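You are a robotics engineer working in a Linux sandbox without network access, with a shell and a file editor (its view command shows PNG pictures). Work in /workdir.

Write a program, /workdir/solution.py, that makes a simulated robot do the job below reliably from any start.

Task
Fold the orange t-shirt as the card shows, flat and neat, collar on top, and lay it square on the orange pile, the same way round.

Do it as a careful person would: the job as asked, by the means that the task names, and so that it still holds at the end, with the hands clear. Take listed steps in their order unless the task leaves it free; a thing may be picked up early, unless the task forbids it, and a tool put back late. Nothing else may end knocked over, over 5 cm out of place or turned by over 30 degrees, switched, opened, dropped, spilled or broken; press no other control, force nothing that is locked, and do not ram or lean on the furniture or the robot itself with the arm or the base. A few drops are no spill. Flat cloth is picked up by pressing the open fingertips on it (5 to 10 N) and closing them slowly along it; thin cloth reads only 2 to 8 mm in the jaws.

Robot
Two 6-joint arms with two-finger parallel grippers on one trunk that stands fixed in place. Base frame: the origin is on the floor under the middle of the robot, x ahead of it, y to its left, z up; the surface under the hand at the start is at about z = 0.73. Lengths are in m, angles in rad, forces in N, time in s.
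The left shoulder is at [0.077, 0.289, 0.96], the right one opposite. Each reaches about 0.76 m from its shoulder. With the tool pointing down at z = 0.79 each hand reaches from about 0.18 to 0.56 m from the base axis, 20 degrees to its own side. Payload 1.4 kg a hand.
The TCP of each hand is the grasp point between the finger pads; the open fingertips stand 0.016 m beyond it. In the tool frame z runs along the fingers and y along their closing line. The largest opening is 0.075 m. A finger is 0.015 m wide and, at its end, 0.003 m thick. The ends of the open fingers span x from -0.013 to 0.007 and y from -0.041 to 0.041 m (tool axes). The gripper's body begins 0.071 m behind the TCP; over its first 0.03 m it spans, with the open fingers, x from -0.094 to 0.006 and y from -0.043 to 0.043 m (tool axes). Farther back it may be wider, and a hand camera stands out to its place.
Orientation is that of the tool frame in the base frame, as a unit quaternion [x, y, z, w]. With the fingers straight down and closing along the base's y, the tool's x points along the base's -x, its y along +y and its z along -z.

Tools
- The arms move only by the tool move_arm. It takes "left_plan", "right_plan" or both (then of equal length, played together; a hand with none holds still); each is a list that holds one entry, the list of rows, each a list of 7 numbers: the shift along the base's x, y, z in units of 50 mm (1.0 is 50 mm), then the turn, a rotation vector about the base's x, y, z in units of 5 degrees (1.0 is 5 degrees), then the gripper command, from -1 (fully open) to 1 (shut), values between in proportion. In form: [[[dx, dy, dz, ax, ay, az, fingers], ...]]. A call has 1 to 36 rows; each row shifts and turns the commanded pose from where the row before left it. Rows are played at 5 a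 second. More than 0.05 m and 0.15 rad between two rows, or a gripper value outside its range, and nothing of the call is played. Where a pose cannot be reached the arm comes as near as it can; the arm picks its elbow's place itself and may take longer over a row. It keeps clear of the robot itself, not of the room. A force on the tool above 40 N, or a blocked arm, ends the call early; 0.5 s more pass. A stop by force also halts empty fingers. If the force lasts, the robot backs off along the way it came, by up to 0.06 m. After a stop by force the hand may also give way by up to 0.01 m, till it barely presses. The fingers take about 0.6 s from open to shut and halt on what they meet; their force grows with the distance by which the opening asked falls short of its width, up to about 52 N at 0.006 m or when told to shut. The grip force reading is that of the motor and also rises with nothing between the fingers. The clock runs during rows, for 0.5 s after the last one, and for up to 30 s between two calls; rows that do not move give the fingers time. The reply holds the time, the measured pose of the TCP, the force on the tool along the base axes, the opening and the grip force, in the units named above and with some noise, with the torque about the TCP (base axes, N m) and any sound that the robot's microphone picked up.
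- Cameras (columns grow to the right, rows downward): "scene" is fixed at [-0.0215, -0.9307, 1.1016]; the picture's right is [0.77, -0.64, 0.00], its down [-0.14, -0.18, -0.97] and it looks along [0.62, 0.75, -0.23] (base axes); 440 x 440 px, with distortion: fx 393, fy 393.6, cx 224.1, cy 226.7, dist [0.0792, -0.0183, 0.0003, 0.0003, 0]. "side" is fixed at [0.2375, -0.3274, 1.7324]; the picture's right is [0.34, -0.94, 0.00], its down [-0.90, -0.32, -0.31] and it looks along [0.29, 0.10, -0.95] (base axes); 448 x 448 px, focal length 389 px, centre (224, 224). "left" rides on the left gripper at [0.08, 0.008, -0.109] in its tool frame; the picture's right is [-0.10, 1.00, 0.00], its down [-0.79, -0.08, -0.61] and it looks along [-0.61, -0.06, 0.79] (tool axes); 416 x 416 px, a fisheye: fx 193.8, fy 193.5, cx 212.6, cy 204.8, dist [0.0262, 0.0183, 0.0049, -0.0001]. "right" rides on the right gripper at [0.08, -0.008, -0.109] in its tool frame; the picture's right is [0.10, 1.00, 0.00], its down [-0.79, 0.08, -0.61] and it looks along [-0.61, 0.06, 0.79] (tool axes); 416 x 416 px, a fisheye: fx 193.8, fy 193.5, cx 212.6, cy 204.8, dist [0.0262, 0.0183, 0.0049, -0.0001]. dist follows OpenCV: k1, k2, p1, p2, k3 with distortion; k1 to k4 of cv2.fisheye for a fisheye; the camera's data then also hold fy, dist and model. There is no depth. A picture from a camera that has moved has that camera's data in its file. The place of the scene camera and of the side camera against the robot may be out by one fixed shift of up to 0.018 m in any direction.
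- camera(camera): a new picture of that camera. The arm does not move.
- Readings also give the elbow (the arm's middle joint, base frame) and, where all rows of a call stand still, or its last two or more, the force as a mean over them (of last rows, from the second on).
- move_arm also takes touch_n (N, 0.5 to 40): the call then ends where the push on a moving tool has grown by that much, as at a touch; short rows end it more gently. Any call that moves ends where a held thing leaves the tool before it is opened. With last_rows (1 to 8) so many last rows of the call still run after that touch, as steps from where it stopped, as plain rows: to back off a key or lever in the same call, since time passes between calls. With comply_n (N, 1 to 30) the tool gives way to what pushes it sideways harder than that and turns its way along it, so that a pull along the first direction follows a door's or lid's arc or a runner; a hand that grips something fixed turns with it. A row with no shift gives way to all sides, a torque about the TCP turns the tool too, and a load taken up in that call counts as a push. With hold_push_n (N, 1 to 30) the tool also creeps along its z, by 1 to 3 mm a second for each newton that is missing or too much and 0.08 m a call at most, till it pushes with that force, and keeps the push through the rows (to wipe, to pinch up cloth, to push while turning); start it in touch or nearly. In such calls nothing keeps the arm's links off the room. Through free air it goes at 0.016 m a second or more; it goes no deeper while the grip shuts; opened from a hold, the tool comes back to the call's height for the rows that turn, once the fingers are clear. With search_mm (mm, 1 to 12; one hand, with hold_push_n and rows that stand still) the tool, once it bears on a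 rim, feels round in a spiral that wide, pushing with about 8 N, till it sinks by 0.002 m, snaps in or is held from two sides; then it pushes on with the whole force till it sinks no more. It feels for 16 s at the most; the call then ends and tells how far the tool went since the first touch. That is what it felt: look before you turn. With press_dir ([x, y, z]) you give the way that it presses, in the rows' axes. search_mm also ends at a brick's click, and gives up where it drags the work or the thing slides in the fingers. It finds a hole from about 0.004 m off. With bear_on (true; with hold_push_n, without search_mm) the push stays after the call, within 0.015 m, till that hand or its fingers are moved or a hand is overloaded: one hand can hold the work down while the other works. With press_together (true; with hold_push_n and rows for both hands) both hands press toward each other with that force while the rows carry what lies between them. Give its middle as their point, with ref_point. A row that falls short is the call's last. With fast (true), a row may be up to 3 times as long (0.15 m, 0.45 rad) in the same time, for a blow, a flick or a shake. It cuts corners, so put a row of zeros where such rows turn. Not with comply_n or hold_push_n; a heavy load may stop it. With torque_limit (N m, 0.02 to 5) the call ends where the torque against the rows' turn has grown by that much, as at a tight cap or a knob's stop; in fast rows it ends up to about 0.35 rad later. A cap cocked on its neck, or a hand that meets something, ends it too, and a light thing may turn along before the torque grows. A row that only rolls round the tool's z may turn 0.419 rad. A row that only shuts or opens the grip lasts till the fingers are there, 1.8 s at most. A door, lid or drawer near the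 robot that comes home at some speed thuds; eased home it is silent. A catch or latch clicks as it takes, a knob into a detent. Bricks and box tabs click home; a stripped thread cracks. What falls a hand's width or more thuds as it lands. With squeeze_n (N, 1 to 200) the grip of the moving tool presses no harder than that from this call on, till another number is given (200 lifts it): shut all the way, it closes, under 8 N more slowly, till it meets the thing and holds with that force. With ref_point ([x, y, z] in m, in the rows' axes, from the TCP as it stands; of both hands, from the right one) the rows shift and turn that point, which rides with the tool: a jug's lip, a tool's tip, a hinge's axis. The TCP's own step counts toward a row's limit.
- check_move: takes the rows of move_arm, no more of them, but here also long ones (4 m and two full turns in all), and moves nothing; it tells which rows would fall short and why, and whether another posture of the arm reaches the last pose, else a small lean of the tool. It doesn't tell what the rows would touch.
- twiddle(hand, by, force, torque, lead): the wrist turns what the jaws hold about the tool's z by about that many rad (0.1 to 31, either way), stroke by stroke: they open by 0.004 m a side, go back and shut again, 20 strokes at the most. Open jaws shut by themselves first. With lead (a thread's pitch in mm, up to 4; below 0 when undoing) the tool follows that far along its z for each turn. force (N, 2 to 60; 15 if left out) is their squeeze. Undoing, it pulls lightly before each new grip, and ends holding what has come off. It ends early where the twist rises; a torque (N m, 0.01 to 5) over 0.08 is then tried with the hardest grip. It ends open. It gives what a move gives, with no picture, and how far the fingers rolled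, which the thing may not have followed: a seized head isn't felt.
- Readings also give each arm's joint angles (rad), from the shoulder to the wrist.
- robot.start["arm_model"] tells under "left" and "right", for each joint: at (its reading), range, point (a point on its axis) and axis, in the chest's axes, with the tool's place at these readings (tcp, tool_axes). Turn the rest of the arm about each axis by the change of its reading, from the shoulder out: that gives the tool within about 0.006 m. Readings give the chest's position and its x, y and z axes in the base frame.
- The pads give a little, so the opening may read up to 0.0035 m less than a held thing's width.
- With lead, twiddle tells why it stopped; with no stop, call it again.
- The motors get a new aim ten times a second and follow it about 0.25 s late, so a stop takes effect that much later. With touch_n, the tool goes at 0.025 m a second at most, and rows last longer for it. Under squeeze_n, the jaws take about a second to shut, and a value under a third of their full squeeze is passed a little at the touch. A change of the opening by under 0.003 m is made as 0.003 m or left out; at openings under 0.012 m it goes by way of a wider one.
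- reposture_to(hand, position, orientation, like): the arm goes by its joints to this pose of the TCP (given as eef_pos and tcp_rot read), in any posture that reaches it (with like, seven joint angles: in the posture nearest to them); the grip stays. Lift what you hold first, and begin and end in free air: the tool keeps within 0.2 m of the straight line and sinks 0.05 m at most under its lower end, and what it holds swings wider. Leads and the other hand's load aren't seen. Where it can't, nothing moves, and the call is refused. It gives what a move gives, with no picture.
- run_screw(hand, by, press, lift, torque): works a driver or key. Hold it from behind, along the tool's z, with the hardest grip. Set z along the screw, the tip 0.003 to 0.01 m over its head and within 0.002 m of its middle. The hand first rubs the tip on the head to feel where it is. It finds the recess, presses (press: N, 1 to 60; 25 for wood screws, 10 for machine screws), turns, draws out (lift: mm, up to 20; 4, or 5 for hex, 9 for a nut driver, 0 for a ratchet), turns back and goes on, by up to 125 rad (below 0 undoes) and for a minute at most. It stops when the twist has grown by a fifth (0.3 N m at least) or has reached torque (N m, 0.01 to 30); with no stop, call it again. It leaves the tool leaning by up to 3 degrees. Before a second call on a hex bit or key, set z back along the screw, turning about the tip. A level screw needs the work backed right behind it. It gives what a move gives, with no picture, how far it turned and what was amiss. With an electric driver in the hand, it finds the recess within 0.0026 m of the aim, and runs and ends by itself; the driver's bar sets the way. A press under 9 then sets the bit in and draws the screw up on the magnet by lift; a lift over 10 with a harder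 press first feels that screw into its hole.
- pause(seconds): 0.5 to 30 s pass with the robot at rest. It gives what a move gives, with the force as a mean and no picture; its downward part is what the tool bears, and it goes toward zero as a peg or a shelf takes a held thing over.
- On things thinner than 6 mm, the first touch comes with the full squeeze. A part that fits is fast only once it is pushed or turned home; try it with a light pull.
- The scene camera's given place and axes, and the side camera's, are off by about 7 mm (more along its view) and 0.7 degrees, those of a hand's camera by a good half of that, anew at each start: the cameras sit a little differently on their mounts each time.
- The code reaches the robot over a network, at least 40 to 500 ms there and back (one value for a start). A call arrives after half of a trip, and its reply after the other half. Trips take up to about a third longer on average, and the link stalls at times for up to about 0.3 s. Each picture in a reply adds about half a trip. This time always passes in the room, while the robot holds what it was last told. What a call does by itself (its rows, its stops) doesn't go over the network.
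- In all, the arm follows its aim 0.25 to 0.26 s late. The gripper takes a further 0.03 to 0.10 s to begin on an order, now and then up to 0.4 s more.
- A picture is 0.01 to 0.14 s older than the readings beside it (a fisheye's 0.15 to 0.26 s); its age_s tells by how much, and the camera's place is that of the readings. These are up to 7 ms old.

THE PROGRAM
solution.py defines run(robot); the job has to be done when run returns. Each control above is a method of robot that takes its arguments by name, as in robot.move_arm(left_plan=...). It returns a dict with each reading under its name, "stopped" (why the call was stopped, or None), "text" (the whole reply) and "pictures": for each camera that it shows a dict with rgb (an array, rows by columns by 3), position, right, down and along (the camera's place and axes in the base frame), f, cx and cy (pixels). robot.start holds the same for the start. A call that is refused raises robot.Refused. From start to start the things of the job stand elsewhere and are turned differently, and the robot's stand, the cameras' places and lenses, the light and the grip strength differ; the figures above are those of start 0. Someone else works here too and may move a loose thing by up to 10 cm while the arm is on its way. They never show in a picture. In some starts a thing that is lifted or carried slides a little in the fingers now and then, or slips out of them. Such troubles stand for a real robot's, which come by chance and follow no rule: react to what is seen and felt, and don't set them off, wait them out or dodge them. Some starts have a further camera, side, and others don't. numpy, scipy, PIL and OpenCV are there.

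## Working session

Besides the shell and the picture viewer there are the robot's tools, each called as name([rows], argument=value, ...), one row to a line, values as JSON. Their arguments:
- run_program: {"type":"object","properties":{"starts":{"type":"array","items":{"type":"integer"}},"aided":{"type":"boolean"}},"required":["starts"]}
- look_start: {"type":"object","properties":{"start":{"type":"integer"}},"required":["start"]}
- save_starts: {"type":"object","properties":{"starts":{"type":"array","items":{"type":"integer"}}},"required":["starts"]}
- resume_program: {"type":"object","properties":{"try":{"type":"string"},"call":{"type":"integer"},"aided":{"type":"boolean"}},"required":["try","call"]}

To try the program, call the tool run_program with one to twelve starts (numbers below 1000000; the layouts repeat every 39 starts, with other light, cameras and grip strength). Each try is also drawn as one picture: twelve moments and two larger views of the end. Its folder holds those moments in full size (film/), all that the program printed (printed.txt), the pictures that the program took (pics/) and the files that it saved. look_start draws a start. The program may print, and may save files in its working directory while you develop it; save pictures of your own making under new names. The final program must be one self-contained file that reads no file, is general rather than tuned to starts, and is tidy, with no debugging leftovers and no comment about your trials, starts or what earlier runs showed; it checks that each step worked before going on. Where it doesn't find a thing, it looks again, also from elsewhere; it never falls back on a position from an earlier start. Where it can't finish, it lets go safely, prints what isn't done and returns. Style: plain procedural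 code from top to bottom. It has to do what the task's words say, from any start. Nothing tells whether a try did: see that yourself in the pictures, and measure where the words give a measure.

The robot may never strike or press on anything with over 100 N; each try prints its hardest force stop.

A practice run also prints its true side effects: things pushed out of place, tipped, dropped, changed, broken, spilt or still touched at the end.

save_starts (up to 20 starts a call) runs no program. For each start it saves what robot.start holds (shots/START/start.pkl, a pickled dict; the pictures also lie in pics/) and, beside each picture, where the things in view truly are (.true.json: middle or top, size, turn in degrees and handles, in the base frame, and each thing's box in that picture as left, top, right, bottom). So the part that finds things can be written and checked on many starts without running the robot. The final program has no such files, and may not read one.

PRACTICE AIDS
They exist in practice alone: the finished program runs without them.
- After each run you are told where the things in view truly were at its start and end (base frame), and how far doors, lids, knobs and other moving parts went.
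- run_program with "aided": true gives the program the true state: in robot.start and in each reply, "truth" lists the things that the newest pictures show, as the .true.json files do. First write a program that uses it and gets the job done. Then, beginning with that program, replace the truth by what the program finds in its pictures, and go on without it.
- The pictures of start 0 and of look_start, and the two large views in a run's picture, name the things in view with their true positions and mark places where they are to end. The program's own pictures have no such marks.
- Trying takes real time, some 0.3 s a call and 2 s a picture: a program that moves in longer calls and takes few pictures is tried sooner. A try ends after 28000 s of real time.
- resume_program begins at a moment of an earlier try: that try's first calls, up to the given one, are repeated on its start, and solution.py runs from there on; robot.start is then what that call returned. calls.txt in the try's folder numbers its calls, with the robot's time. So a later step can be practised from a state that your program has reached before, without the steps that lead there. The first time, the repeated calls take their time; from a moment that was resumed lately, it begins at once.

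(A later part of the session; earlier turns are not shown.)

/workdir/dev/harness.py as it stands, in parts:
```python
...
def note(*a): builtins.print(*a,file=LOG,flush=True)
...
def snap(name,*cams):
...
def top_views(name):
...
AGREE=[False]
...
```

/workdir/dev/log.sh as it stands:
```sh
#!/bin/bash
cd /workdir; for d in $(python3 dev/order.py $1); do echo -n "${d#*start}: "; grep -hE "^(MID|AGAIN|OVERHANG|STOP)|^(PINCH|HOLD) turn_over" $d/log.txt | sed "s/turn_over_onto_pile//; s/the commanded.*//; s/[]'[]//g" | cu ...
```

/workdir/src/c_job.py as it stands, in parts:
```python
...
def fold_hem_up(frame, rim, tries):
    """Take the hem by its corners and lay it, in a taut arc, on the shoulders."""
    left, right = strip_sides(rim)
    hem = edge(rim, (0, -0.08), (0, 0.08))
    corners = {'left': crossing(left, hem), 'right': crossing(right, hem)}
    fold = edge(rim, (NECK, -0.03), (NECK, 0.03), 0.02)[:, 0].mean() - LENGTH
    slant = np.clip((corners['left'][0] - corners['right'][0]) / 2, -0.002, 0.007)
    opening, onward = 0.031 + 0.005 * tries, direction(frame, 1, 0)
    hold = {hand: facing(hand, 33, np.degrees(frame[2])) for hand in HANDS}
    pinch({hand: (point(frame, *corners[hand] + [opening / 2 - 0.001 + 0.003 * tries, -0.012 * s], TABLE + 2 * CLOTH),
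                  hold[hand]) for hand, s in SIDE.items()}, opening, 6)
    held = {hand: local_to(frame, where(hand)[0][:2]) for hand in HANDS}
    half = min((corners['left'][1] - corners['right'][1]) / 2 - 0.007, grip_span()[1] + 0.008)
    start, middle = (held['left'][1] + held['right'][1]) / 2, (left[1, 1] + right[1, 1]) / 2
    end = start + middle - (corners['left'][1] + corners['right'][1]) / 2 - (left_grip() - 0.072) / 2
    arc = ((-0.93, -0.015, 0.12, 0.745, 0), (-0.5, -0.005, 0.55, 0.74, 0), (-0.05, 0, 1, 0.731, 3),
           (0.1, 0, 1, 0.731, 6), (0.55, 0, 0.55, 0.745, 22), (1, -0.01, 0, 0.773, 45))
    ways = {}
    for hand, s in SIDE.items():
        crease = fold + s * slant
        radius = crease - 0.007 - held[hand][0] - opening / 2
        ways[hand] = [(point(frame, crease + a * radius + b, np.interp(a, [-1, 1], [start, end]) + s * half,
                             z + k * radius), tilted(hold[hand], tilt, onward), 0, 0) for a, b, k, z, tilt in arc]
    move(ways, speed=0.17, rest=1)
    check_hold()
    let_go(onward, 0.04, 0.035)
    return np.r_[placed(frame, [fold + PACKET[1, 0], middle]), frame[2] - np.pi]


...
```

```bash
cd /workdir && sed -i 's/opening \/ 2 - 0.001 + 0.003 \* tries/opening \/ 2 - 0.002 + 0.003 * tries/; s/opening, onward = 0.031 + 0.005 \* tries/opening, onward = 0.032 + 0.005 * tries/' src/c_job.py && cat dev/order.py && cat > dev/v1.py <<'EOF'
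ORDER=[2,4,5,6,7,13,17,18,10,15,9,14]
_i=ORDER.index(START%39) if START%39 in ORDER else 0
SKEW=[0.004,0.004,0.004,-0.012][_i%4]
note('VAR skew',SKEW)
AGREE[0]=True
@wrap
def _stroke_collar(old,*a):
    snap('end0','scene');old(*a);snap('end1','scene')
@wrap
def _overhang(old):
    top_views('end2');return old()
EOF
dev/build.sh v1.py && python3 dev/mock.py 2 4 5 6 7 13 17 18 10 15 9 14 2>&1 | cut -c1-200
```

```text
import sys,glob
O=[9,12,14,8,15,19,0,10,3,11,1,16]
def runs(r):
    key=lambda d:(lambda n:(O.index(n%39) if n%39 in O else 20+n%39,n))(int(d.split('start')[1]))
    return sorted(glob.glob('/workdir/runs/%s_start*'%r),key=key)
if __name__=='__main__': print(*runs(sys.argv[1]))
start 2 [0.174 0.05  0.   ] [ 0.327  -0.324   0.1222]
  call 32 turn_collar_away right to [ 0.661  -0.0016  0.736 ] room 0.018 camz 0.755 camx 0.431
  time 302 calls 111
start 4 [0.174 0.    0.   ] [ 0.333  -0.378  -0.2618]
  call 32 turn_collar_away right to [ 0.661  -0.0489  0.736 ] room 0.018 camz 0.765 camx 0.440
  time 301 calls 110
start 5 [0.174 0.05  0.   ] [ 0.33   -0.358   0.1571]
  call 32 turn_collar_away right to [ 0.661  -0.0015  0.736 ] room 0.018 camz 0.755 camx 0.431
  call 94 turn_over_onto_pile GAP 0.020 finger upper t=224
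  call 96 turn_over_onto_pile GAP 0.019 finger upper t=233
  call 98 turn_over_onto_pile GAP 0.016 finger upper t=238
  call 100 turn_over_onto_pile GAP 0.016 finger upper t=244
  time 303 calls 111
start 6 [0.174 0.    0.   ] [ 0.336  -0.402  -0.1571]
  call 32 turn_collar_away right to [ 0.661  -0.0489  0.736 ] room 0.018 camz 0.765 camx 0.440
  time 304 calls 111
start 7 [0.174 0.05  0.   ] [ 0.369  -0.349  -0.0175]
  call 32 turn_collar_away right to [ 0.661  -0.0015  0.736 ] room 0.018 camz 0.755 camx 0.431
  time 303 calls 111
start 13 [0.174 0.05  0.   ] [ 0.383  -0.364   0.2443]
  call 32 turn_collar_away right to [ 0.661  -0.0015  0.736 ] room 0.018 camz 0.755 camx 0.431
  time 303 calls 111
start 17 [ 0.174 -0.05   0.   ] [ 0.316  -0.436  -0.0175]
  call 47 turn_round left to [0.6559 0.0672 0.74  ] room 0.031 camz 0.746 camx 0.646
  call 48 turn_round left to [0.3426 0.0012 0.74  ] room 0.020 camz 0.754 camx 0.280
  call 94 turn_over_onto_pile GAP 0.009 rail upper t=224
  call 95 turn_over_onto_pile GAP 0.009 rail upper t=231
  call 96 turn_over_onto_pile GAP 0.008 rail upper t=233
  call 97 turn_over_onto_pile GAP 0.009 rail upper t=234
  call 98 turn_over_onto_pile GAP 0.004 rail upper t=239
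  call 99 turn_over_onto_pile GAP 0.013 rail upper t=242
  call 100 turn_over_onto_pile GAP 0.005 rail upper t=244
  call 101 turn_over_onto_pile GAP 0.011 rail upper t=246
  call 102 turn_over_onto_pile left to [ 0.461 -0.33   0.854] room 0.019 camz 0.763 camx 0.362
  time 304 calls 111
start 18 [ 0.174 -0.05   0.   ] [ 0.317  -0.431   0.0349]
  call 47 turn_round left to [0.6559 0.0672 0.74  ] room 0.031 camz 0.746 camx 0.646
  call 48 turn_round left to [0.3426 0.0012 0.74  ] room 0.021 camz 0.754 camx 0.280
  call 94 turn_over_onto_pile GAP 0.005 rail upper t=224
  call 95 turn_over_onto_pile GAP 0.005 rail upper t=231
  call 96 turn_over_onto_pile GAP 0.002 rail upper t=233
  call 97 turn_over_onto_pile GAP 0.004 rail upper t=234
  call 98 turn_over_onto_pile GAP -0.000 rail upper t=239
  call 99 turn_over_onto_pile GAP 0.008 rail upper t=243
  call 100 turn_over_onto_pile GAP -0.000 rail upper t=245
  call 101 turn_over_onto_pile GAP 0.005 rail upper t=246
  call 102 turn_over_onto_pile left to [ 0.4483 -0.3179  0.854 ] room 0.017 camz 0.762 camx 0.342
  time 303 calls 111
start 10 [ 0.224 -0.1    0.   ] [ 0.381  -0.475   0.1396]
  call 32 turn_collar_away right to [ 0.661  -0.0592  0.736 ] room 0.018 camz 0.765 camx 0.445
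  call 47 turn_round left to [0.6559 0.0672 0.74  ] room 0.031 camz 0.746 camx 0.646
  call 48 turn_round left to [0.3426 0.0012 0.74  ] room 0.021 camz 0.754 camx 0.280
  call 97 turn_over_onto_pile left to [ 0.4161 -0.3512  0.794 ] room 0.015 camz 0.762 camx 0.246
  call 98 turn_over_onto_pile GAP 0.020 rail upper t=240
  call 101 turn_over_onto_pile GAP 0.019 rail upper t=248 left to [ 0.4206 -0.3505  0.794 ] room 0.014 camz 0.762 camx 0.246
  call 102 turn_over_onto_pile left to [ 0.5005 -0.3155  0.8514] room 0.007 camz 0.754 camx 0.358
  time 306 calls 111
start 15 [0.174 0.    0.   ] [ 0.317  -0.371   0.0873]
  call 32 turn_collar_away right to [ 0.661  -0.0489  0.736 ] room 0.018 camz 0.765 camx 0.440
  call 98 turn_over_onto_pile GAP 0.017 finger upper t=237
  call 100 turn_over_onto_pile GAP 0.018 finger upper t=243
  time 302 calls 111
start 9 [0.174 0.    0.   ] [ 0.391  -0.419   0.2269]
  call 32 turn_collar_away right to [ 0.661  -0.0489  0.736 ] room 0.018 camz 0.765 camx 0.440
  time 304 calls 111
start 14 [0.174 0.    0.   ] [ 0.33   -0.386   0.2618]
  call 32 turn_collar_away right to [ 0.661  -0.0489  0.736 ] room 0.018 camz 0.765 camx 0.440
  call 94 turn_over_onto_pile GAP 0.001 rail upper t=224
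  call 95 turn_over_onto_pile GAP 0.005 rail upper t=230
  call 96 turn_over_onto_pile GAP -0.002 rail upper t=233
  call 97 turn_over_onto_pile GAP 0.002 rail upper t=234
  call 98 turn_over_onto_pile GAP 0.003 rail upper t=238
  call 99 turn_over_onto_pile GAP -0.001 rail upper t=243
  call 100 turn_over_onto_pile GAP 0.004 rail upper t=245
  call 101 turn_over_onto_pile GAP -0.001 rail upper t=246
  time 304 calls 111
```

run_program(starts=[236,238,239,240,241,247,251,252,244,249,243,248], aided=true)

```text
start 236: the program ran to its end; ended at 378 s after 179 calls; force stops 0; side effects: none; picture: runs/026_start236/film.png
truly, at the start (base frame, m): orange t-shirt middle [0.434, 0.05, 0.732], its own corners (two of the hem, then the upper outer ends) [[0.174, 0.232, 0.732], [0.174, -0.132, 0.733], [0.561, -0.225, 0.733], [0.561, 0.324, 0.733]], the middle of its top edge [0.658, 0.05, 0.732], 100% lying open; folded orange t-shirt middle [0.327, -0.324, 0.761], turned -83.0 degrees; folded orange t-shirt middle [0.328, -0.317, 0.74], turned -86.0 degrees; small brown beer bottle middle [0.38, 0.603, 0.8], turned -10.0 degrees
truly, at the end (base frame, m): orange t-shirt middle [0.304, -0.326, 0.782], its own corners (two of the hem, then the upper outer ends) [[0.407, -0.267, 0.782], [0.414, -0.343, 0.779], [0.331, -0.264, 0.786], [0.333, -0.373, 0.781]], the middle of its top edge [0.425, -0.301, 0.777], 27% lying open; folded orange t-shirt middle [0.328, -0.325, 0.761], turned -83.0 degrees; folded orange t-shirt middle [0.328, -0.317, 0.74], turned -86.0 degrees; folding card middle [0.726, -0.376, 0.863], turned -92.0 degrees; small brown beer bottle middle [0.38, 0.603, 0.8], turned -10.0 degrees

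start 238: the program ran to its end; ended at 319 s after 195 calls; force stops 0; side effects: none; picture: runs/026_start238/film.png
truly, at the start (base frame, m): orange t-shirt middle [0.434, 0.0, 0.732], its own corners (two of the hem, then the upper outer ends) [[0.174, 0.182, 0.732], [0.174, -0.182, 0.733], [0.561, -0.275, 0.733], [0.561, 0.274, 0.733]], the middle of its top edge [0.658, 0.0, 0.732], 100% lying open; folded orange t-shirt middle [0.333, -0.378, 0.761], turned -105.0 degrees; folded orange t-shirt middle [0.331, -0.377, 0.74], turned -107.0 degrees; small brown beer bottle middle [0.38, 0.553, 0.8], turned -10.0 degrees; small green beer bottle middle [0.467, 0.553, 0.8], turned 60.0 degrees
truly, at the end (base frame, m): orange t-shirt middle [0.316, -0.375, 0.782], its own corners (two of the hem, then the upper outer ends) [[0.431, -0.378, 0.782], [0.398, -0.436, 0.78], [0.362, -0.332, 0.787], [0.338, -0.423, 0.781]], the middle of its top edge [0.436, -0.411, 0.773], 28% lying open; folded orange t-shirt middle [0.335, -0.378, 0.761], turned -104.0 degrees; folded orange t-shirt middle [0.333, -0.377, 0.74], turned -107.0 degrees; small brown beer bottle middle [0.38, 0.553, 0.8], turned -10.0 degrees; small green beer bottle middle [0.467, 0.553, 0.8], turned 60.0 degrees; folding card middle [0.735, -0.431, 0.863], turned -90.0 degrees

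start 239: the program ran to its end; ended at 361 s after 191 calls; force stops 0; side effects: none; picture: runs/026_start239/film.png
truly, at the start (base frame, m): orange t-shirt middle [0.434, 0.05, 0.732], its own corners (two of the hem, then the upper outer ends) [[0.174, 0.232, 0.732], [0.174, -0.132, 0.733], [0.561, -0.225, 0.733], [0.561, 0.324, 0.733]], the middle of its top edge [0.658, 0.05, 0.732], 100% lying open; folded orange t-shirt middle [0.33, -0.358, 0.761], turned -81.0 degrees; folded orange t-shirt middle [0.33, -0.349, 0.74], turned -83.0 degrees; small brown beer bottle middle [0.38, 0.603, 0.8], turned -10.0 degrees
truly, at the end (base frame, m): orange t-shirt middle [0.311, -0.365, 0.782], its own corners (two of the hem, then the upper outer ends) [[0.405, -0.306, 0.781], [0.421, -0.357, 0.779], [0.338, -0.3, 0.787], [0.337, -0.411, 0.781]], the middle of its top edge [0.429, -0.331, 0.773], 27% lying open; folded orange t-shirt middle [0.33, -0.358, 0.761], turned -81.0 degrees; folded orange t-shirt middle [0.33, -0.349, 0.74], turned -83.0 degrees; folding card middle [0.734, -0.38, 0.863], turned -90.0 degrees; small brown beer bottle middle [0.38, 0.603, 0.8], turned -10.0 degrees

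start 240: the program ran to its end; ended at 293 s after 173 calls; force stops 0; side effects: none; picture: runs/026_start240/film.png
truly, at the start (base frame, m): orange t-shirt middle [0.434, 0.0, 0.732], its own corners (two of the hem, then the upper outer ends) [[0.174, 0.182, 0.732], [0.174, -0.182, 0.733], [0.561, -0.275, 0.733], [0.561, 0.274, 0.733]], the middle of its top edge [0.658, 0.0, 0.732], 100% lying open; folded orange t-shirt middle [0.336, -0.402, 0.761], turned -99.0 degrees; folded orange t-shirt middle [0.334, -0.405, 0.74], turned -102.0 degrees; small brown beer bottle middle [0.38, 0.553, 0.8], turned -10.0 degrees; small green beer bottle middle [0.467, 0.553, 0.8], turned 60.0 degrees
truly, at the end (base frame, m): orange t-shirt middle [0.326, -0.405, 0.781], its own corners (two of the hem, then the upper outer ends) [[0.441, -0.392, 0.784], [0.434, -0.445, 0.781], [0.367, -0.351, 0.785], [0.35, -0.455, 0.78]], the middle of its top edge [0.444, -0.411, 0.79], 27% lying open; folded orange t-shirt middle [0.338, -0.403, 0.761], turned -99.0 degrees; folded orange t-shirt middle [0.335, -0.406, 0.74], turned -102.0 degrees; small brown beer bottle middle [0.38, 0.553, 0.8], turned -10.0 degrees; small green beer bottle middle [0.467, 0.553, 0.8], turned 60.0 degrees; folding card middle [0.734, -0.43, 0.863], turned -90.0 degrees

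start 241: the program ran to its end; ended at 361 s after 177 calls; force stops 0; side effects: none; picture: runs/026_start241/film.png
truly, at the start (base frame, m): orange t-shirt middle [0.434, 0.05, 0.732], its own corners (two of the hem, then the upper outer ends) [[0.174, 0.232, 0.732], [0.174, -0.132, 0.733], [0.561, -0.225, 0.733], [0.561, 0.324, 0.733]], the middle of its top edge [0.658, 0.05, 0.732], 100% lying open; folded orange t-shirt middle [0.369, -0.349, 0.761], turned -91.0 degrees; folded orange t-shirt middle [0.366, -0.347, 0.74], turned -93.0 degrees
truly, at the end (base frame, m): orange t-shirt middle [0.354, -0.35, 0.782], its own corners (two of the hem, then the upper outer ends) [[0.465, -0.31, 0.784], [0.467, -0.378, 0.786], [0.387, -0.3, 0.793], [0.383, -0.395, 0.783]], the middle of its top edge [0.473, -0.343, 0.778], 27% lying open; folded orange t-shirt middle [0.369, -0.349, 0.761], turned -91.0 degrees; folded orange t-shirt middle [0.366, -0.347, 0.74], turned -93.0 degrees; folding card middle [0.727, -0.365, 0.863], turned -92.0 degrees; small brown beer bottle middle [0.38, 0.603, 0.8], turned -10.0 degrees

start 247: the program ran to its end; ended at 346 s after 176 calls; force stops 0; side effects: none; picture: runs/026_start247/film.png
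truly, at the start (base frame, m): orange t-shirt middle [0.434, 0.05, 0.732], its own corners (two of the hem, then the upper outer ends) [[0.174, 0.232, 0.732], [0.174, -0.132, 0.733], [0.561, -0.225, 0.733], [0.561, 0.324, 0.733]], the middle of its top edge [0.658, 0.05, 0.732], 100% lying open; folded orange t-shirt middle [0.383, -0.364, 0.761], turned -76.0 degrees; folded orange t-shirt middle [0.382, -0.355, 0.74], turned -78.0 degrees
truly, at the end (base frame, m): orange t-shirt middle [0.375, -0.365, 0.782], its own corners (two of the hem, then the upper outer ends) [[0.475, -0.284, 0.787], [0.495, -0.368, 0.787], [0.38, -0.303, 0.787], [0.421, -0.403, 0.781]], the middle of its top edge [0.484, -0.333, 0.779], 27% lying open; folded orange t-shirt middle [0.383, -0.364, 0.761], turned -76.0 degrees; folded orange t-shirt middle [0.382, -0.355, 0.74], turned -78.0 degrees; folding card middle [0.724, -0.363, 0.863], turned -92.0 degrees; small brown beer bottle middle [0.38, 0.603, 0.8], turned -10.0 degrees

start 251: the program ran to its end; ended at 310 s after 194 calls; force stops 0; side effects: none; picture: runs/026_start251/film.png
truly, at the start (base frame, m): orange t-shirt middle [0.434, -0.05, 0.732], its own corners (two of the hem, then the upper outer ends) [[0.174, 0.132, 0.732], [0.174, -0.232, 0.733], [0.561, -0.325, 0.733], [0.561, 0.224, 0.733]], the middle of its top edge [0.658, -0.05, 0.732], 100% lying open; folded orange t-shirt middle [0.316, -0.436, 0.761], turned -91.0 degrees; folded orange t-shirt middle [0.313, -0.433, 0.74], turned -93.0 degrees; small brown beer bottle middle [0.38, 0.503, 0.8], turned -10.0 degrees; small green beer bottle middle [0.467, 0.503, 0.8], turned 60.0 degrees
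truly, at the end (base frame, m): orange t-shirt middle [0.305, -0.435, 0.782], its own corners (two of the hem, then the upper outer ends) [[0.407, -0.399, 0.781], [0.419, -0.452, 0.787], [0.322, -0.385, 0.786], [0.343, -0.475, 0.781]], the middle of its top edge [0.424, -0.431, 0.774], 27% lying open; folded orange t-shirt middle [0.316, -0.436, 0.761], turned -91.0 degrees; folded orange t-shirt middle [0.313, -0.434, 0.74], turned -93.0 degrees; small brown beer bottle middle [0.38, 0.503, 0.8], turned -10.0 degrees; small green beer bottle middle [0.467, 0.503, 0.8], turned 60.0 degrees; small brown beer bottle middle [0.38, 0.589, 0.8], turned -50.0 degrees; folding card middle [0.724, -0.475, 0.863], turned -88.0 degrees; small green beer bottle middle [0.467, 0.589, 0.8], turned 20.0 degrees

start 252: the program ran to its end; ended at 333 s after 183 calls; force stops 0; side effects: none; picture: runs/026_start252/film.png
truly, at the start (base frame, m): orange t-shirt middle [0.434, -0.05, 0.732], its own corners (two of the hem, then the upper outer ends) [[0.174, 0.132, 0.732], [0.174, -0.232, 0.733], [0.561, -0.325, 0.733], [0.561, 0.224, 0.733]], the middle of its top edge [0.658, -0.05, 0.732], 100% lying open; folded orange t-shirt middle [0.317, -0.431, 0.761], turned -88.0 degrees; folded orange t-shirt middle [0.315, -0.427, 0.74], turned -90.0 degrees
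truly, at the end (base frame, m): orange t-shirt middle [0.296, -0.438, 0.782], its own corners (two of the hem, then the upper outer ends) [[0.405, -0.406, 0.783], [0.387, -0.462, 0.779], [0.321, -0.382, 0.786], [0.32, -0.488, 0.781]], the middle of its top edge [0.421, -0.43, 0.774], 27% lying open; folded orange t-shirt middle [0.32, -0.432, 0.761], turned -87.0 degrees; folded orange t-shirt middle [0.317, -0.427, 0.74], turned -90.0 degrees; small brown beer bottle middle [0.38, 0.503, 0.8], turned -10.0 degrees; small green beer bottle middle [0.467, 0.503, 0.8], turned 60.0 degrees; small brown beer bottle middle [0.38, 0.589, 0.8], turned -50.0 degrees; folding card middle [0.717, -0.47, 0.863], turned -94.0 degrees; small green beer bottle middle [0.467, 0.589, 0.8], turned 20.0 degrees

start 244: the program ran to its end; ended at 302 s after 178 calls; force stops 0; side effects: none; picture: runs/026_start244/film.png
truly, at the start (base frame, m): orange t-shirt middle [0.484, -0.1, 0.732], its own corners (two of the hem, then the upper outer ends) [[0.224, 0.082, 0.732], [0.224, -0.282, 0.733], [0.611, -0.375, 0.733], [0.611, 0.174, 0.733]], the middle of its top edge [0.708, -0.1, 0.732], 100% lying open; folded orange t-shirt middle [0.381, -0.475, 0.761], turned -82.0 degrees; folded orange t-shirt middle [0.381, -0.466, 0.74], turned -85.0 degrees
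truly, at the end (base frame, m): orange t-shirt middle [0.368, -0.466, 0.783], its own corners (two of the hem, then the upper outer ends) [[0.468, -0.386, 0.784], [0.483, -0.473, 0.78], [0.382, -0.402, 0.798], [0.398, -0.512, 0.78]], the middle of its top edge [0.479, -0.445, 0.786], 26% lying open; folded orange t-shirt middle [0.381, -0.475, 0.761], turned -82.0 degrees; folded orange t-shirt middle [0.381, -0.466, 0.74], turned -85.0 degrees; small brown beer bottle middle [0.43, 0.453, 0.8], turned -10.0 degrees; small green beer bottle middle [0.517, 0.453, 0.8], turned 60.0 degrees; small brown beer bottle middle [0.43, 0.539, 0.8], turned -50.0 degrees; caddy floor middle [0.31, 0.535, 0.759], turned -90.0 degrees; folding card middle [0.76, -0.518, 0.863], turned -91.0 degrees; small green beer bottle middle [0.517, 0.539, 0.8], turned 20.0 degrees

start 249: the program ran to its end; ended at 320 s after 178 calls; force stops 0; side effects: none; picture: runs/026_start249/film.png
truly, at the start (base frame, m): orange t-shirt middle [0.434, 0.0, 0.732], its own corners (two of the hem, then the upper outer ends) [[0.174, 0.182, 0.732], [0.174, -0.182, 0.733], [0.561, -0.275, 0.733], [0.561, 0.274, 0.733]], the middle of its top edge [0.658, 0.0, 0.732], 100% lying open; folded orange t-shirt middle [0.317, -0.371, 0.761], turned -85.0 degrees; folded orange t-shirt middle [0.317, -0.365, 0.74], turned -88.0 degrees
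truly, at the end (base frame, m): orange t-shirt middle [0.299, -0.372, 0.782], its own corners (two of the hem, then the upper outer ends) [[0.411, -0.316, 0.784], [0.409, -0.383, 0.79], [0.32, -0.321, 0.791], [0.323, -0.423, 0.781]], the middle of its top edge [0.414, -0.358, 0.785], 26% lying open; folded orange t-shirt middle [0.317, -0.371, 0.761], turned -85.0 degrees; folded orange t-shirt middle [0.317, -0.365, 0.74], turned -88.0 degrees; small brown beer bottle middle [0.38, 0.553, 0.8], turned -10.0 degrees; small green beer bottle middle [0.467, 0.553, 0.8], turned 60.0 degrees

start 243: the program ran to its end; ended at 291 s after 176 calls; force stops 0; side effects: none; picture: runs/026_start243/film.png
truly, at the start (base frame, m): orange t-shirt middle [0.434, 0.0, 0.732], its own corners (two of the hem, then the upper outer ends) [[0.174, 0.182, 0.732], [0.174, -0.182, 0.733], [0.561, -0.275, 0.733], [0.561, 0.274, 0.733]], the middle of its top edge [0.658, 0.0, 0.732], 100% lying open; folded orange t-shirt middle [0.391, -0.419, 0.761], turned -77.0 degrees; folded orange t-shirt middle [0.391, -0.409, 0.74], turned -80.0 degrees
truly, at the end (base frame, m): orange t-shirt middle [0.366, -0.428, 0.781], its own corners (two of the hem, then the upper outer ends) [[0.466, -0.37, 0.782], [0.461, -0.422, 0.778], [0.378, -0.367, 0.785], [0.414, -0.467, 0.781]], the middle of its top edge [0.481, -0.393, 0.78], 27% lying open; folded orange t-shirt middle [0.394, -0.418, 0.761], turned -77.0 degrees; folded orange t-shirt middle [0.393, -0.409, 0.74], turned -79.0 degrees; folding card middle [0.728, -0.427, 0.863], turned -90.0 degrees; small brown beer bottle middle [0.38, 0.553, 0.8], turned -10.0 degrees; small green beer bottle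 middle [0.467, 0.553, 0.8], turned 60.0 degrees

start 248: the program ran to its end; ended at 398 s after 193 calls; force stops 0; side effects: none; picture: runs/026_start248/film.png
truly, at the start (base frame, m): orange t-shirt middle [0.434, 0.0, 0.732], its own corners (two of the hem, then the upper outer ends) [[0.174, 0.182, 0.732], [0.174, -0.182, 0.733], [0.561, -0.275, 0.733], [0.561, 0.274, 0.733]], the middle of its top edge [0.658, 0.0, 0.732], 100% lying open; folded orange t-shirt middle [0.33, -0.386, 0.761], turned -75.0 degrees; folded orange t-shirt middle [0.329, -0.377, 0.74], turned -77.0 degrees
truly, at the end (base frame, m): orange t-shirt middle [0.322, -0.393, 0.782], its own corners (two of the hem, then the upper outer ends) [[0.423, -0.331, 0.781], [0.436, -0.387, 0.777], [0.31, -0.349, 0.786], [0.351, -0.43, 0.781]], the middle of its top edge [0.443, -0.35, 0.774], 28% lying open; folded orange t-shirt middle [0.334, -0.387, 0.761], turned -74.0 degrees; folded orange t-shirt middle [0.333, -0.377, 0.74], turned -77.0 degrees; small brown beer bottle middle [0.38, 0.553, 0.8], turned -10.0 degrees; small green beer bottle middle [0.467, 0.553, 0.8], turned 60.0 degrees; folding card middle [0.725, -0.42, 0.863], turned -92.0 degrees
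```

```bash
cd /workdir && dev/log.sh 026; python3 dev/fin.py 026 mid0 mid1 mid2 end2 2>&1 | grep -v ' -$' | cut -c1-170
```

```text
243 mid0  fold u -133 -136 v   94  -99 | far u   40   46 v   98  -99 | neck   28   7  37 | top 53 | hem u   37   49 z   8 | yaw  13 7.5 7.7 A0 S1 skew 0.004
243 end2  fold u -135 -137 v   92 -101 | far u   76   85 v  104  -97 | neck   90   5   9 | top 29 | hem u   81   64 z   7 | yaw  13 7.5 7.7 A0 S1 skew 0.004
248 mid0  fold u -134 -123 v   83 -117 | far u   34   59 v   92  -97 | neck   27  -1  32 | top 55 | hem u   36   66 z   9 | yaw  14 7.5 7.7 A0 S0 skew -0.012
248 mid1  fold u -123 -126 v   94 -107 | far u   47   60 v   93  -97 | neck   34   0  31 | top 53 | hem u   47   67 z  10 | yaw  14 7.5 7.7 A0 S0 skew -0.012
248 mid2  fold u -114 -127 v  102  -99 | far u   56   59 v   92  -97 | neck   38   2  32 | top 54 | hem u   56   68 z  10 | yaw  14 7.5 7.7 A0 S0 skew -0.012
248 end2  fold u -117 -124 v   94  -95 | far u  103  100 v   99  -92 | neck  115   6   3 | top 28 | hem u  101   98 z   6 | yaw  14 7.5 7.7 A0 S0 skew -0.012
249 mid0  fold u -112 -120 v   89 -103 | far u   50   48 v   99  -98 | neck   25   7  27 | top 58 | hem u   43   44 z  10 | yaw   5 7.5 7.8 A0 S0 skew 0.004
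249 end2  fold u -108 -122 v   96 -103 | far u   96   89 v  102 -101 | neck   98   4  14 | top 30 | hem u   98   91 z  10 | yaw   5 7.5 7.8 A0 S0 skew 0.004
244 mid0  fold u -110 -122 v  101  -88 | far u   42   51 v  109  -91 | neck   31  18  37 | top 73 | hem u   35   33 z   7 | yaw   8 6.6 8.1 A0 S0 skew 0.004
244 end2  fold u -109 -124 v  103  -87 | far u  100   96 v  107  -96 | neck  101  16  15 | top 36 | hem u   99  101 z   9 | yaw   8 6.6 8.1 A0 S0 skew 0.004
236 mid0  fold u -114 -132 v   94  -98 | far u   51   48 v   95  -97 | neck   26   5  30 | top 50 | hem u   43   44 z  10 | yaw   7 6.8 7.6 A0 S0 skew 0.004
236 end2  fold u -113 -133 v  100  -97 | far u   85   79 v  102  -99 | neck   99  12   6 | top 32 | hem u   85   83 z   8 | yaw   7 6.8 7.6 A0 S0 skew 0.004
238 mid0  fold u -112 -138 v  107  -90 | far u   56   54 v   77 -102 | neck   33  -6  36 | top 51 | hem u   65   54 z   8 | yaw -14 7.4 6.5 A0 S0 skew 0.004
238 end2  fold u -112 -136 v  108  -95 | far u   95   85 v   94 -102 | neck  106  -8   2 | top 28 | hem u   93   75 z   9 | yaw -14 7.4 6.5 A0 S0 skew 0.004
239 mid0  fold u -119 -122 v   84 -115 | far u   43   54 v   93  -89 | neck   29   0  29 | top 51 | hem u   54   55 z  10 | yaw   9 7.6 7.9 A0 S0 skew 0.004
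239 end2  fold u -124 -120 v   85 -115 | far u   85  104 v  102  -88 | neck  102  11   2 | top 30 | hem u   82   90 z   8 | yaw   9 7.6 7.9 A0 S0 skew 0.004
240 mid0  fold u -117 -121 v   92 -106 | far u   42   57 v   79  -97 | neck   32   3  35 | top 59 | hem u   44   50 z   8 | yaw  -9 7.8 7.8 A0 S0 skew -0.012
240 end2  fold u -118 -121 v   94 -103 | far u   96  102 v   95 -102 | neck  106   9  19 | top 26 | hem u  100  101 z   9 | yaw  -9 7.8 7.8 A0 S0 skew -0.012
241 mid0  fold u -122 -122 v   96 -106 | far u   52   45 v   93 -101 | neck   22   1  35 | top 62 | hem u   43   41 z  10 | yaw  -1 7.0 6.8 A0 S0 skew 0.004
241 end2  fold u -124 -123 v   96 -105 | far u   91   93 v  101  -97 | neck  104   8   7 | top 31 | hem u   95   98 z  12 | yaw  -1 7.0 6.8 A0 S0 skew 0.004
247 mid0  fold u -105 -115 v   87 -102 | far u   43   56 v  102  -93 | neck   29   2  38 | top 75 | hem u   39   34 z   6 | yaw  14 6.5 6.3 A0 S0 skew 0.004
247 end2  fold u -101 -118 v   97 -100 | far u  109  114 v  106 -102 | neck  105   6   8 | top 33 | hem u  109  108 z  10 | yaw  14 6.5 6.3 A0 S0 skew 0.004
251 mid0  fold u -122 -127 v   94 -104 | far u   34   48 v   93  -89 | neck   21   1  36 | top 53 | hem u   45   56 z   7 | yaw  -1 7.3 7.6 A0 S0 skew 0.004
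251 mid1  fold u -123 -116 v   97 -102 | far u   46   60 v   91  -89 | neck   36   4  36 | top 51 | hem u   61   64 z   7 | yaw  -1 7.3 7.6 A0 S0 skew 0.004
251 end2  fold u -122 -118 v   98 -102 | far u   98  107 v  104  -85 | neck  108   7   3 | top 30 | hem u   90  103 z  10 | yaw  -1 7.3 7.6 A0 S0 skew 0.004
252 mid0  fold u -122 -137 v   77 -110 | far u   28   51 v   89  -93 | neck   25  -2  39 | top 55 | hem u   39   58 z   8 | yaw   2 7.4 6.0 A0 S0 skew -0.012
252 mid1  fold u -120 -137 v   91 -100 | far u   39   55 v   89  -94 | neck   32   0  38 | top 55 | hem u   48   62 z   9 | yaw   2 7.4 6.0 A0 S0 skew -0.012
252 end2  fold u -111 -138 v   99  -97 | far u  101   94 v   82  -97 | neck  101  -3   3 | top 30 | hem u   86   65 z   8 | yaw   2 7.4 6.0 A0 S0 skew -0.012bash: dev/log.sh: Permission denied
```

```bash
cd /workdir && cat dev/topv.py | head -30; python3 dev/topv.py 026 end2 1 0.783 236 238 239 240 241 247 251 252 244 249 243 248
```

```text
"""topv.py RUN set view z starts...: one view rectified on a plane, in the true pile's frame"""
import sys;sys.path.insert(0,'/workdir/dev')
from stereo import *
run,name,k,z=sys.argv[1:5];ims=[]
for n in sys.argv[5:]:
    d=f'/workdir/runs/{run}_start{n}';m,n=load(d);fr=pickle.load(open(d+'/state.pkl','rb'))['pile']
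    V=[m.make_view(c,p) for c,p in pickle.load(open(d+f'/set_{name}.pkl','rb'))];v=V[int(k)]
    res=0.0008;g=m.grid(-0.16,0.16,-0.14,0.14,res)[::-1,::-1];xy=m.placed(fr,g);P=np.concatenate([xy,np.full(xy.shape[:2]+(1,),float(z))],-1)
    im=m.sample(v,v.picture['rgb'],P)[:,:,::-1].copy();im=np.clip(im*(200/np.percentile(im[150:250,100:250,2],40)),0,255).astype(np.uint8)
    px=lambda u,w:(int((g[0,0,1]-w)/res),int((g[0,0,0]-u)/res))
    cv2.rectangle(im,px(.122,.1075),px(-.122,-.1075),(255,0,0),1);cv2.putText(im,str(n),(5,18),0,0.6,(255,0,0),2);ims.append(im)
while len(ims)%6 and len(ims)>6: ims.append(ims[0]*0)
cv2.imwrite('/tmp/a.png',np.vstack([np.hstack(ims[i:i+6]) for i in range(0,len(ims),6)]))
```

View /tmp/a.png

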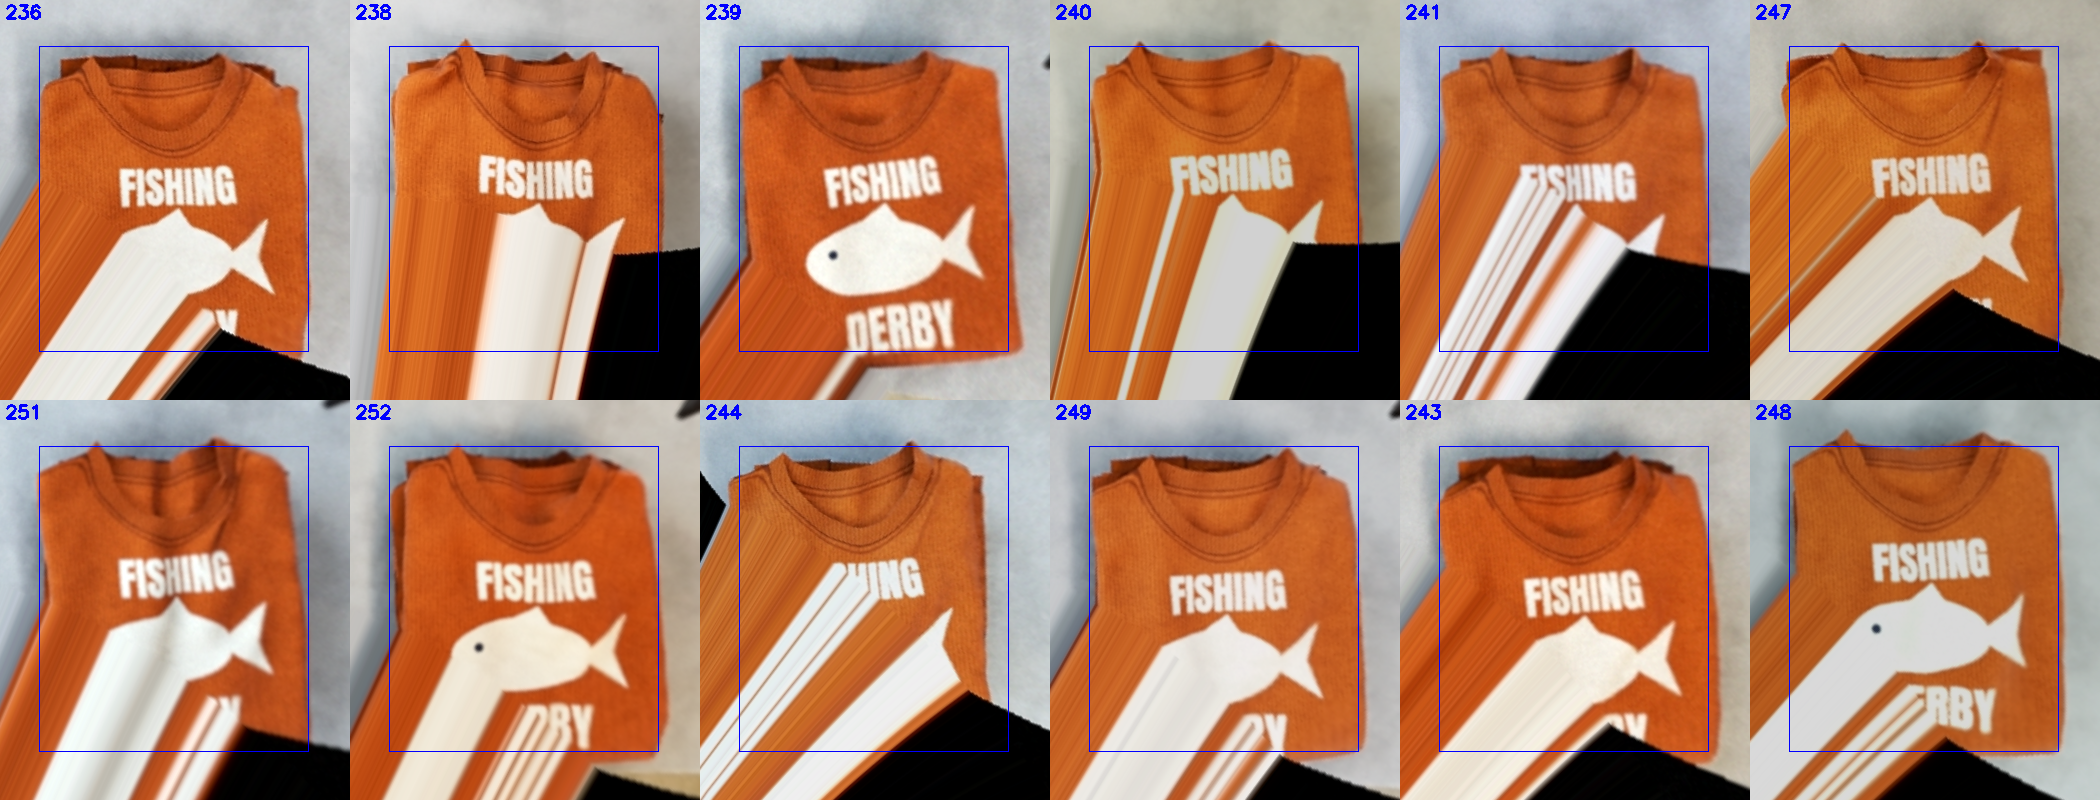

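```bash
cd /workdir && bash dev/log.sh 026; python3 dev/topv.py 026 end2 4 0.783 236 238 239 240 241 247 251 252 244 249 243 248
```

```text
243: STOP 200.4 stopped in row 4 (right hand): the held thing left the tool; ;PINCH  0.0075, 0.0077;HOLD  0.0073, 0.0077;MID mid0 0.0080 -0.0090;OVERHANG 0.0215;
248: PINCH  0.0075, 0.0077;HOLD  0.0075, 0.0077;MID mid0 0.0170 -0.0100;HOLD  0.0075, 0.0077;MID mid1 0.0120 -0.0080;HOLD  0.0075, 0.0077;MID mid2 0.0080 -0.0080;OVERHANG 0.0175;
249: PINCH  0.0075, 0.0078;HOLD  0.0075, 0.0078;MID mid0 0.0020 -0.0020;OVERHANG 0.0135;
244: PINCH  0.0066, 0.0081;HOLD  0.0064, 0.0081;MID mid0 -0.0100 -0.0055;OVERHANG 0.0140;
236: PINCH  0.0068, 0.0076;HOLD  0.0068, 0.0076;MID mid0 -0.0010 -0.0070;OVERHANG 0.0175;
238: PINCH  0.0074, 0.0065;HOLD  0.0074, 0.0062;MID mid0 -0.0030 -0.0110;OVERHANG 0.0175;
239: PINCH  0.0076, 0.0079;HOLD  0.0072, 0.0079;MID mid0 0.0080 -0.0050;OVERHANG 0.0135;
240: PINCH  0.0078, 0.0078;HOLD  0.0078, 0.0078;MID mid0 0.0080 0.0000;OVERHANG 0.0100;
241: PINCH  0.0070, 0.0068;HOLD  0.0068, 0.0068;MID mid0 -0.0000 0.0015;OVERHANG 0.0135;
247: PINCH  0.0065, 0.0063;HOLD  0.0065, 0.0061;MID mid0 0.0040 0.0055;OVERHANG 0.0140;
251: PINCH  0.0073, 0.0076;HOLD  0.0073, 0.0076;MID mid0 -0.0000 -0.0140;HOLD  0.0073, 0.0073;MID mid1 -0.0000 -0.0030;OVERHANG 0.0135;
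252: PINCH  0.0074, 0.0060;HOLD  0.0072, 0.0060;MID mid0 0.0100 -0.0135;HOLD  0.0072, 0.0060;MID mid1 0.0080 -0.0080;OVERHANG 0.0175;
```

View /tmp/a.png

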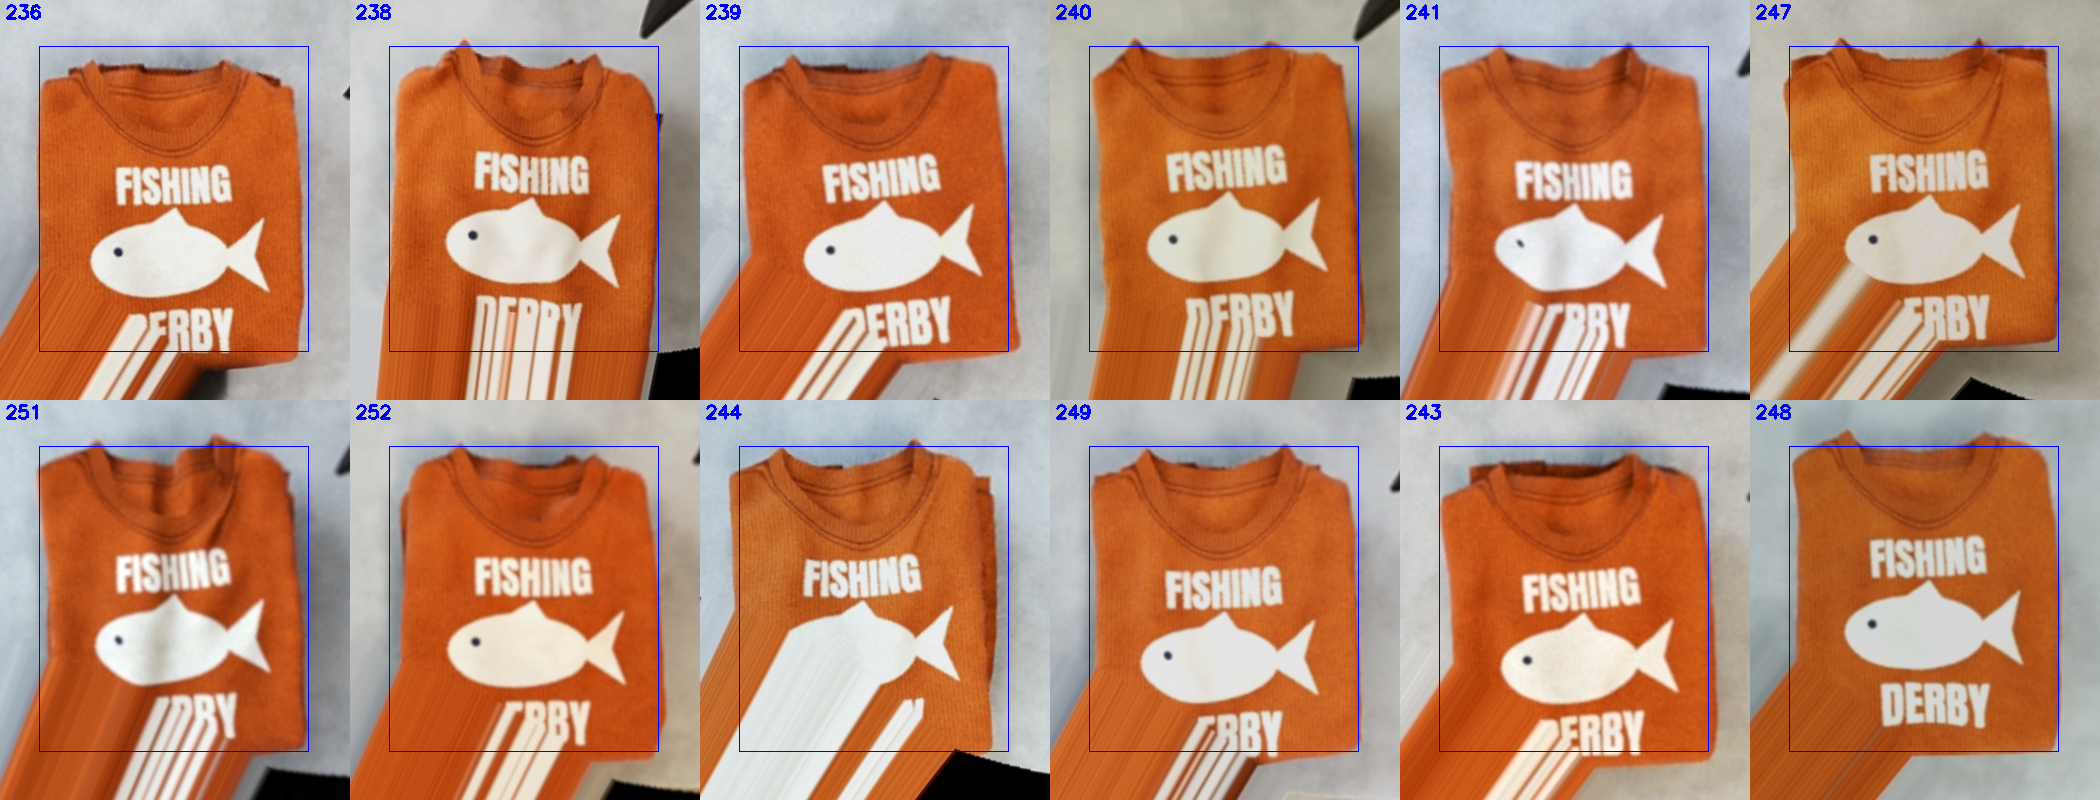

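```bash
cd /workdir && python3 dev/topv.py 026 end2 0 0.783 236 238 239 240 241 247 251 252 244 249 243 248
```

```text
(no output)
```

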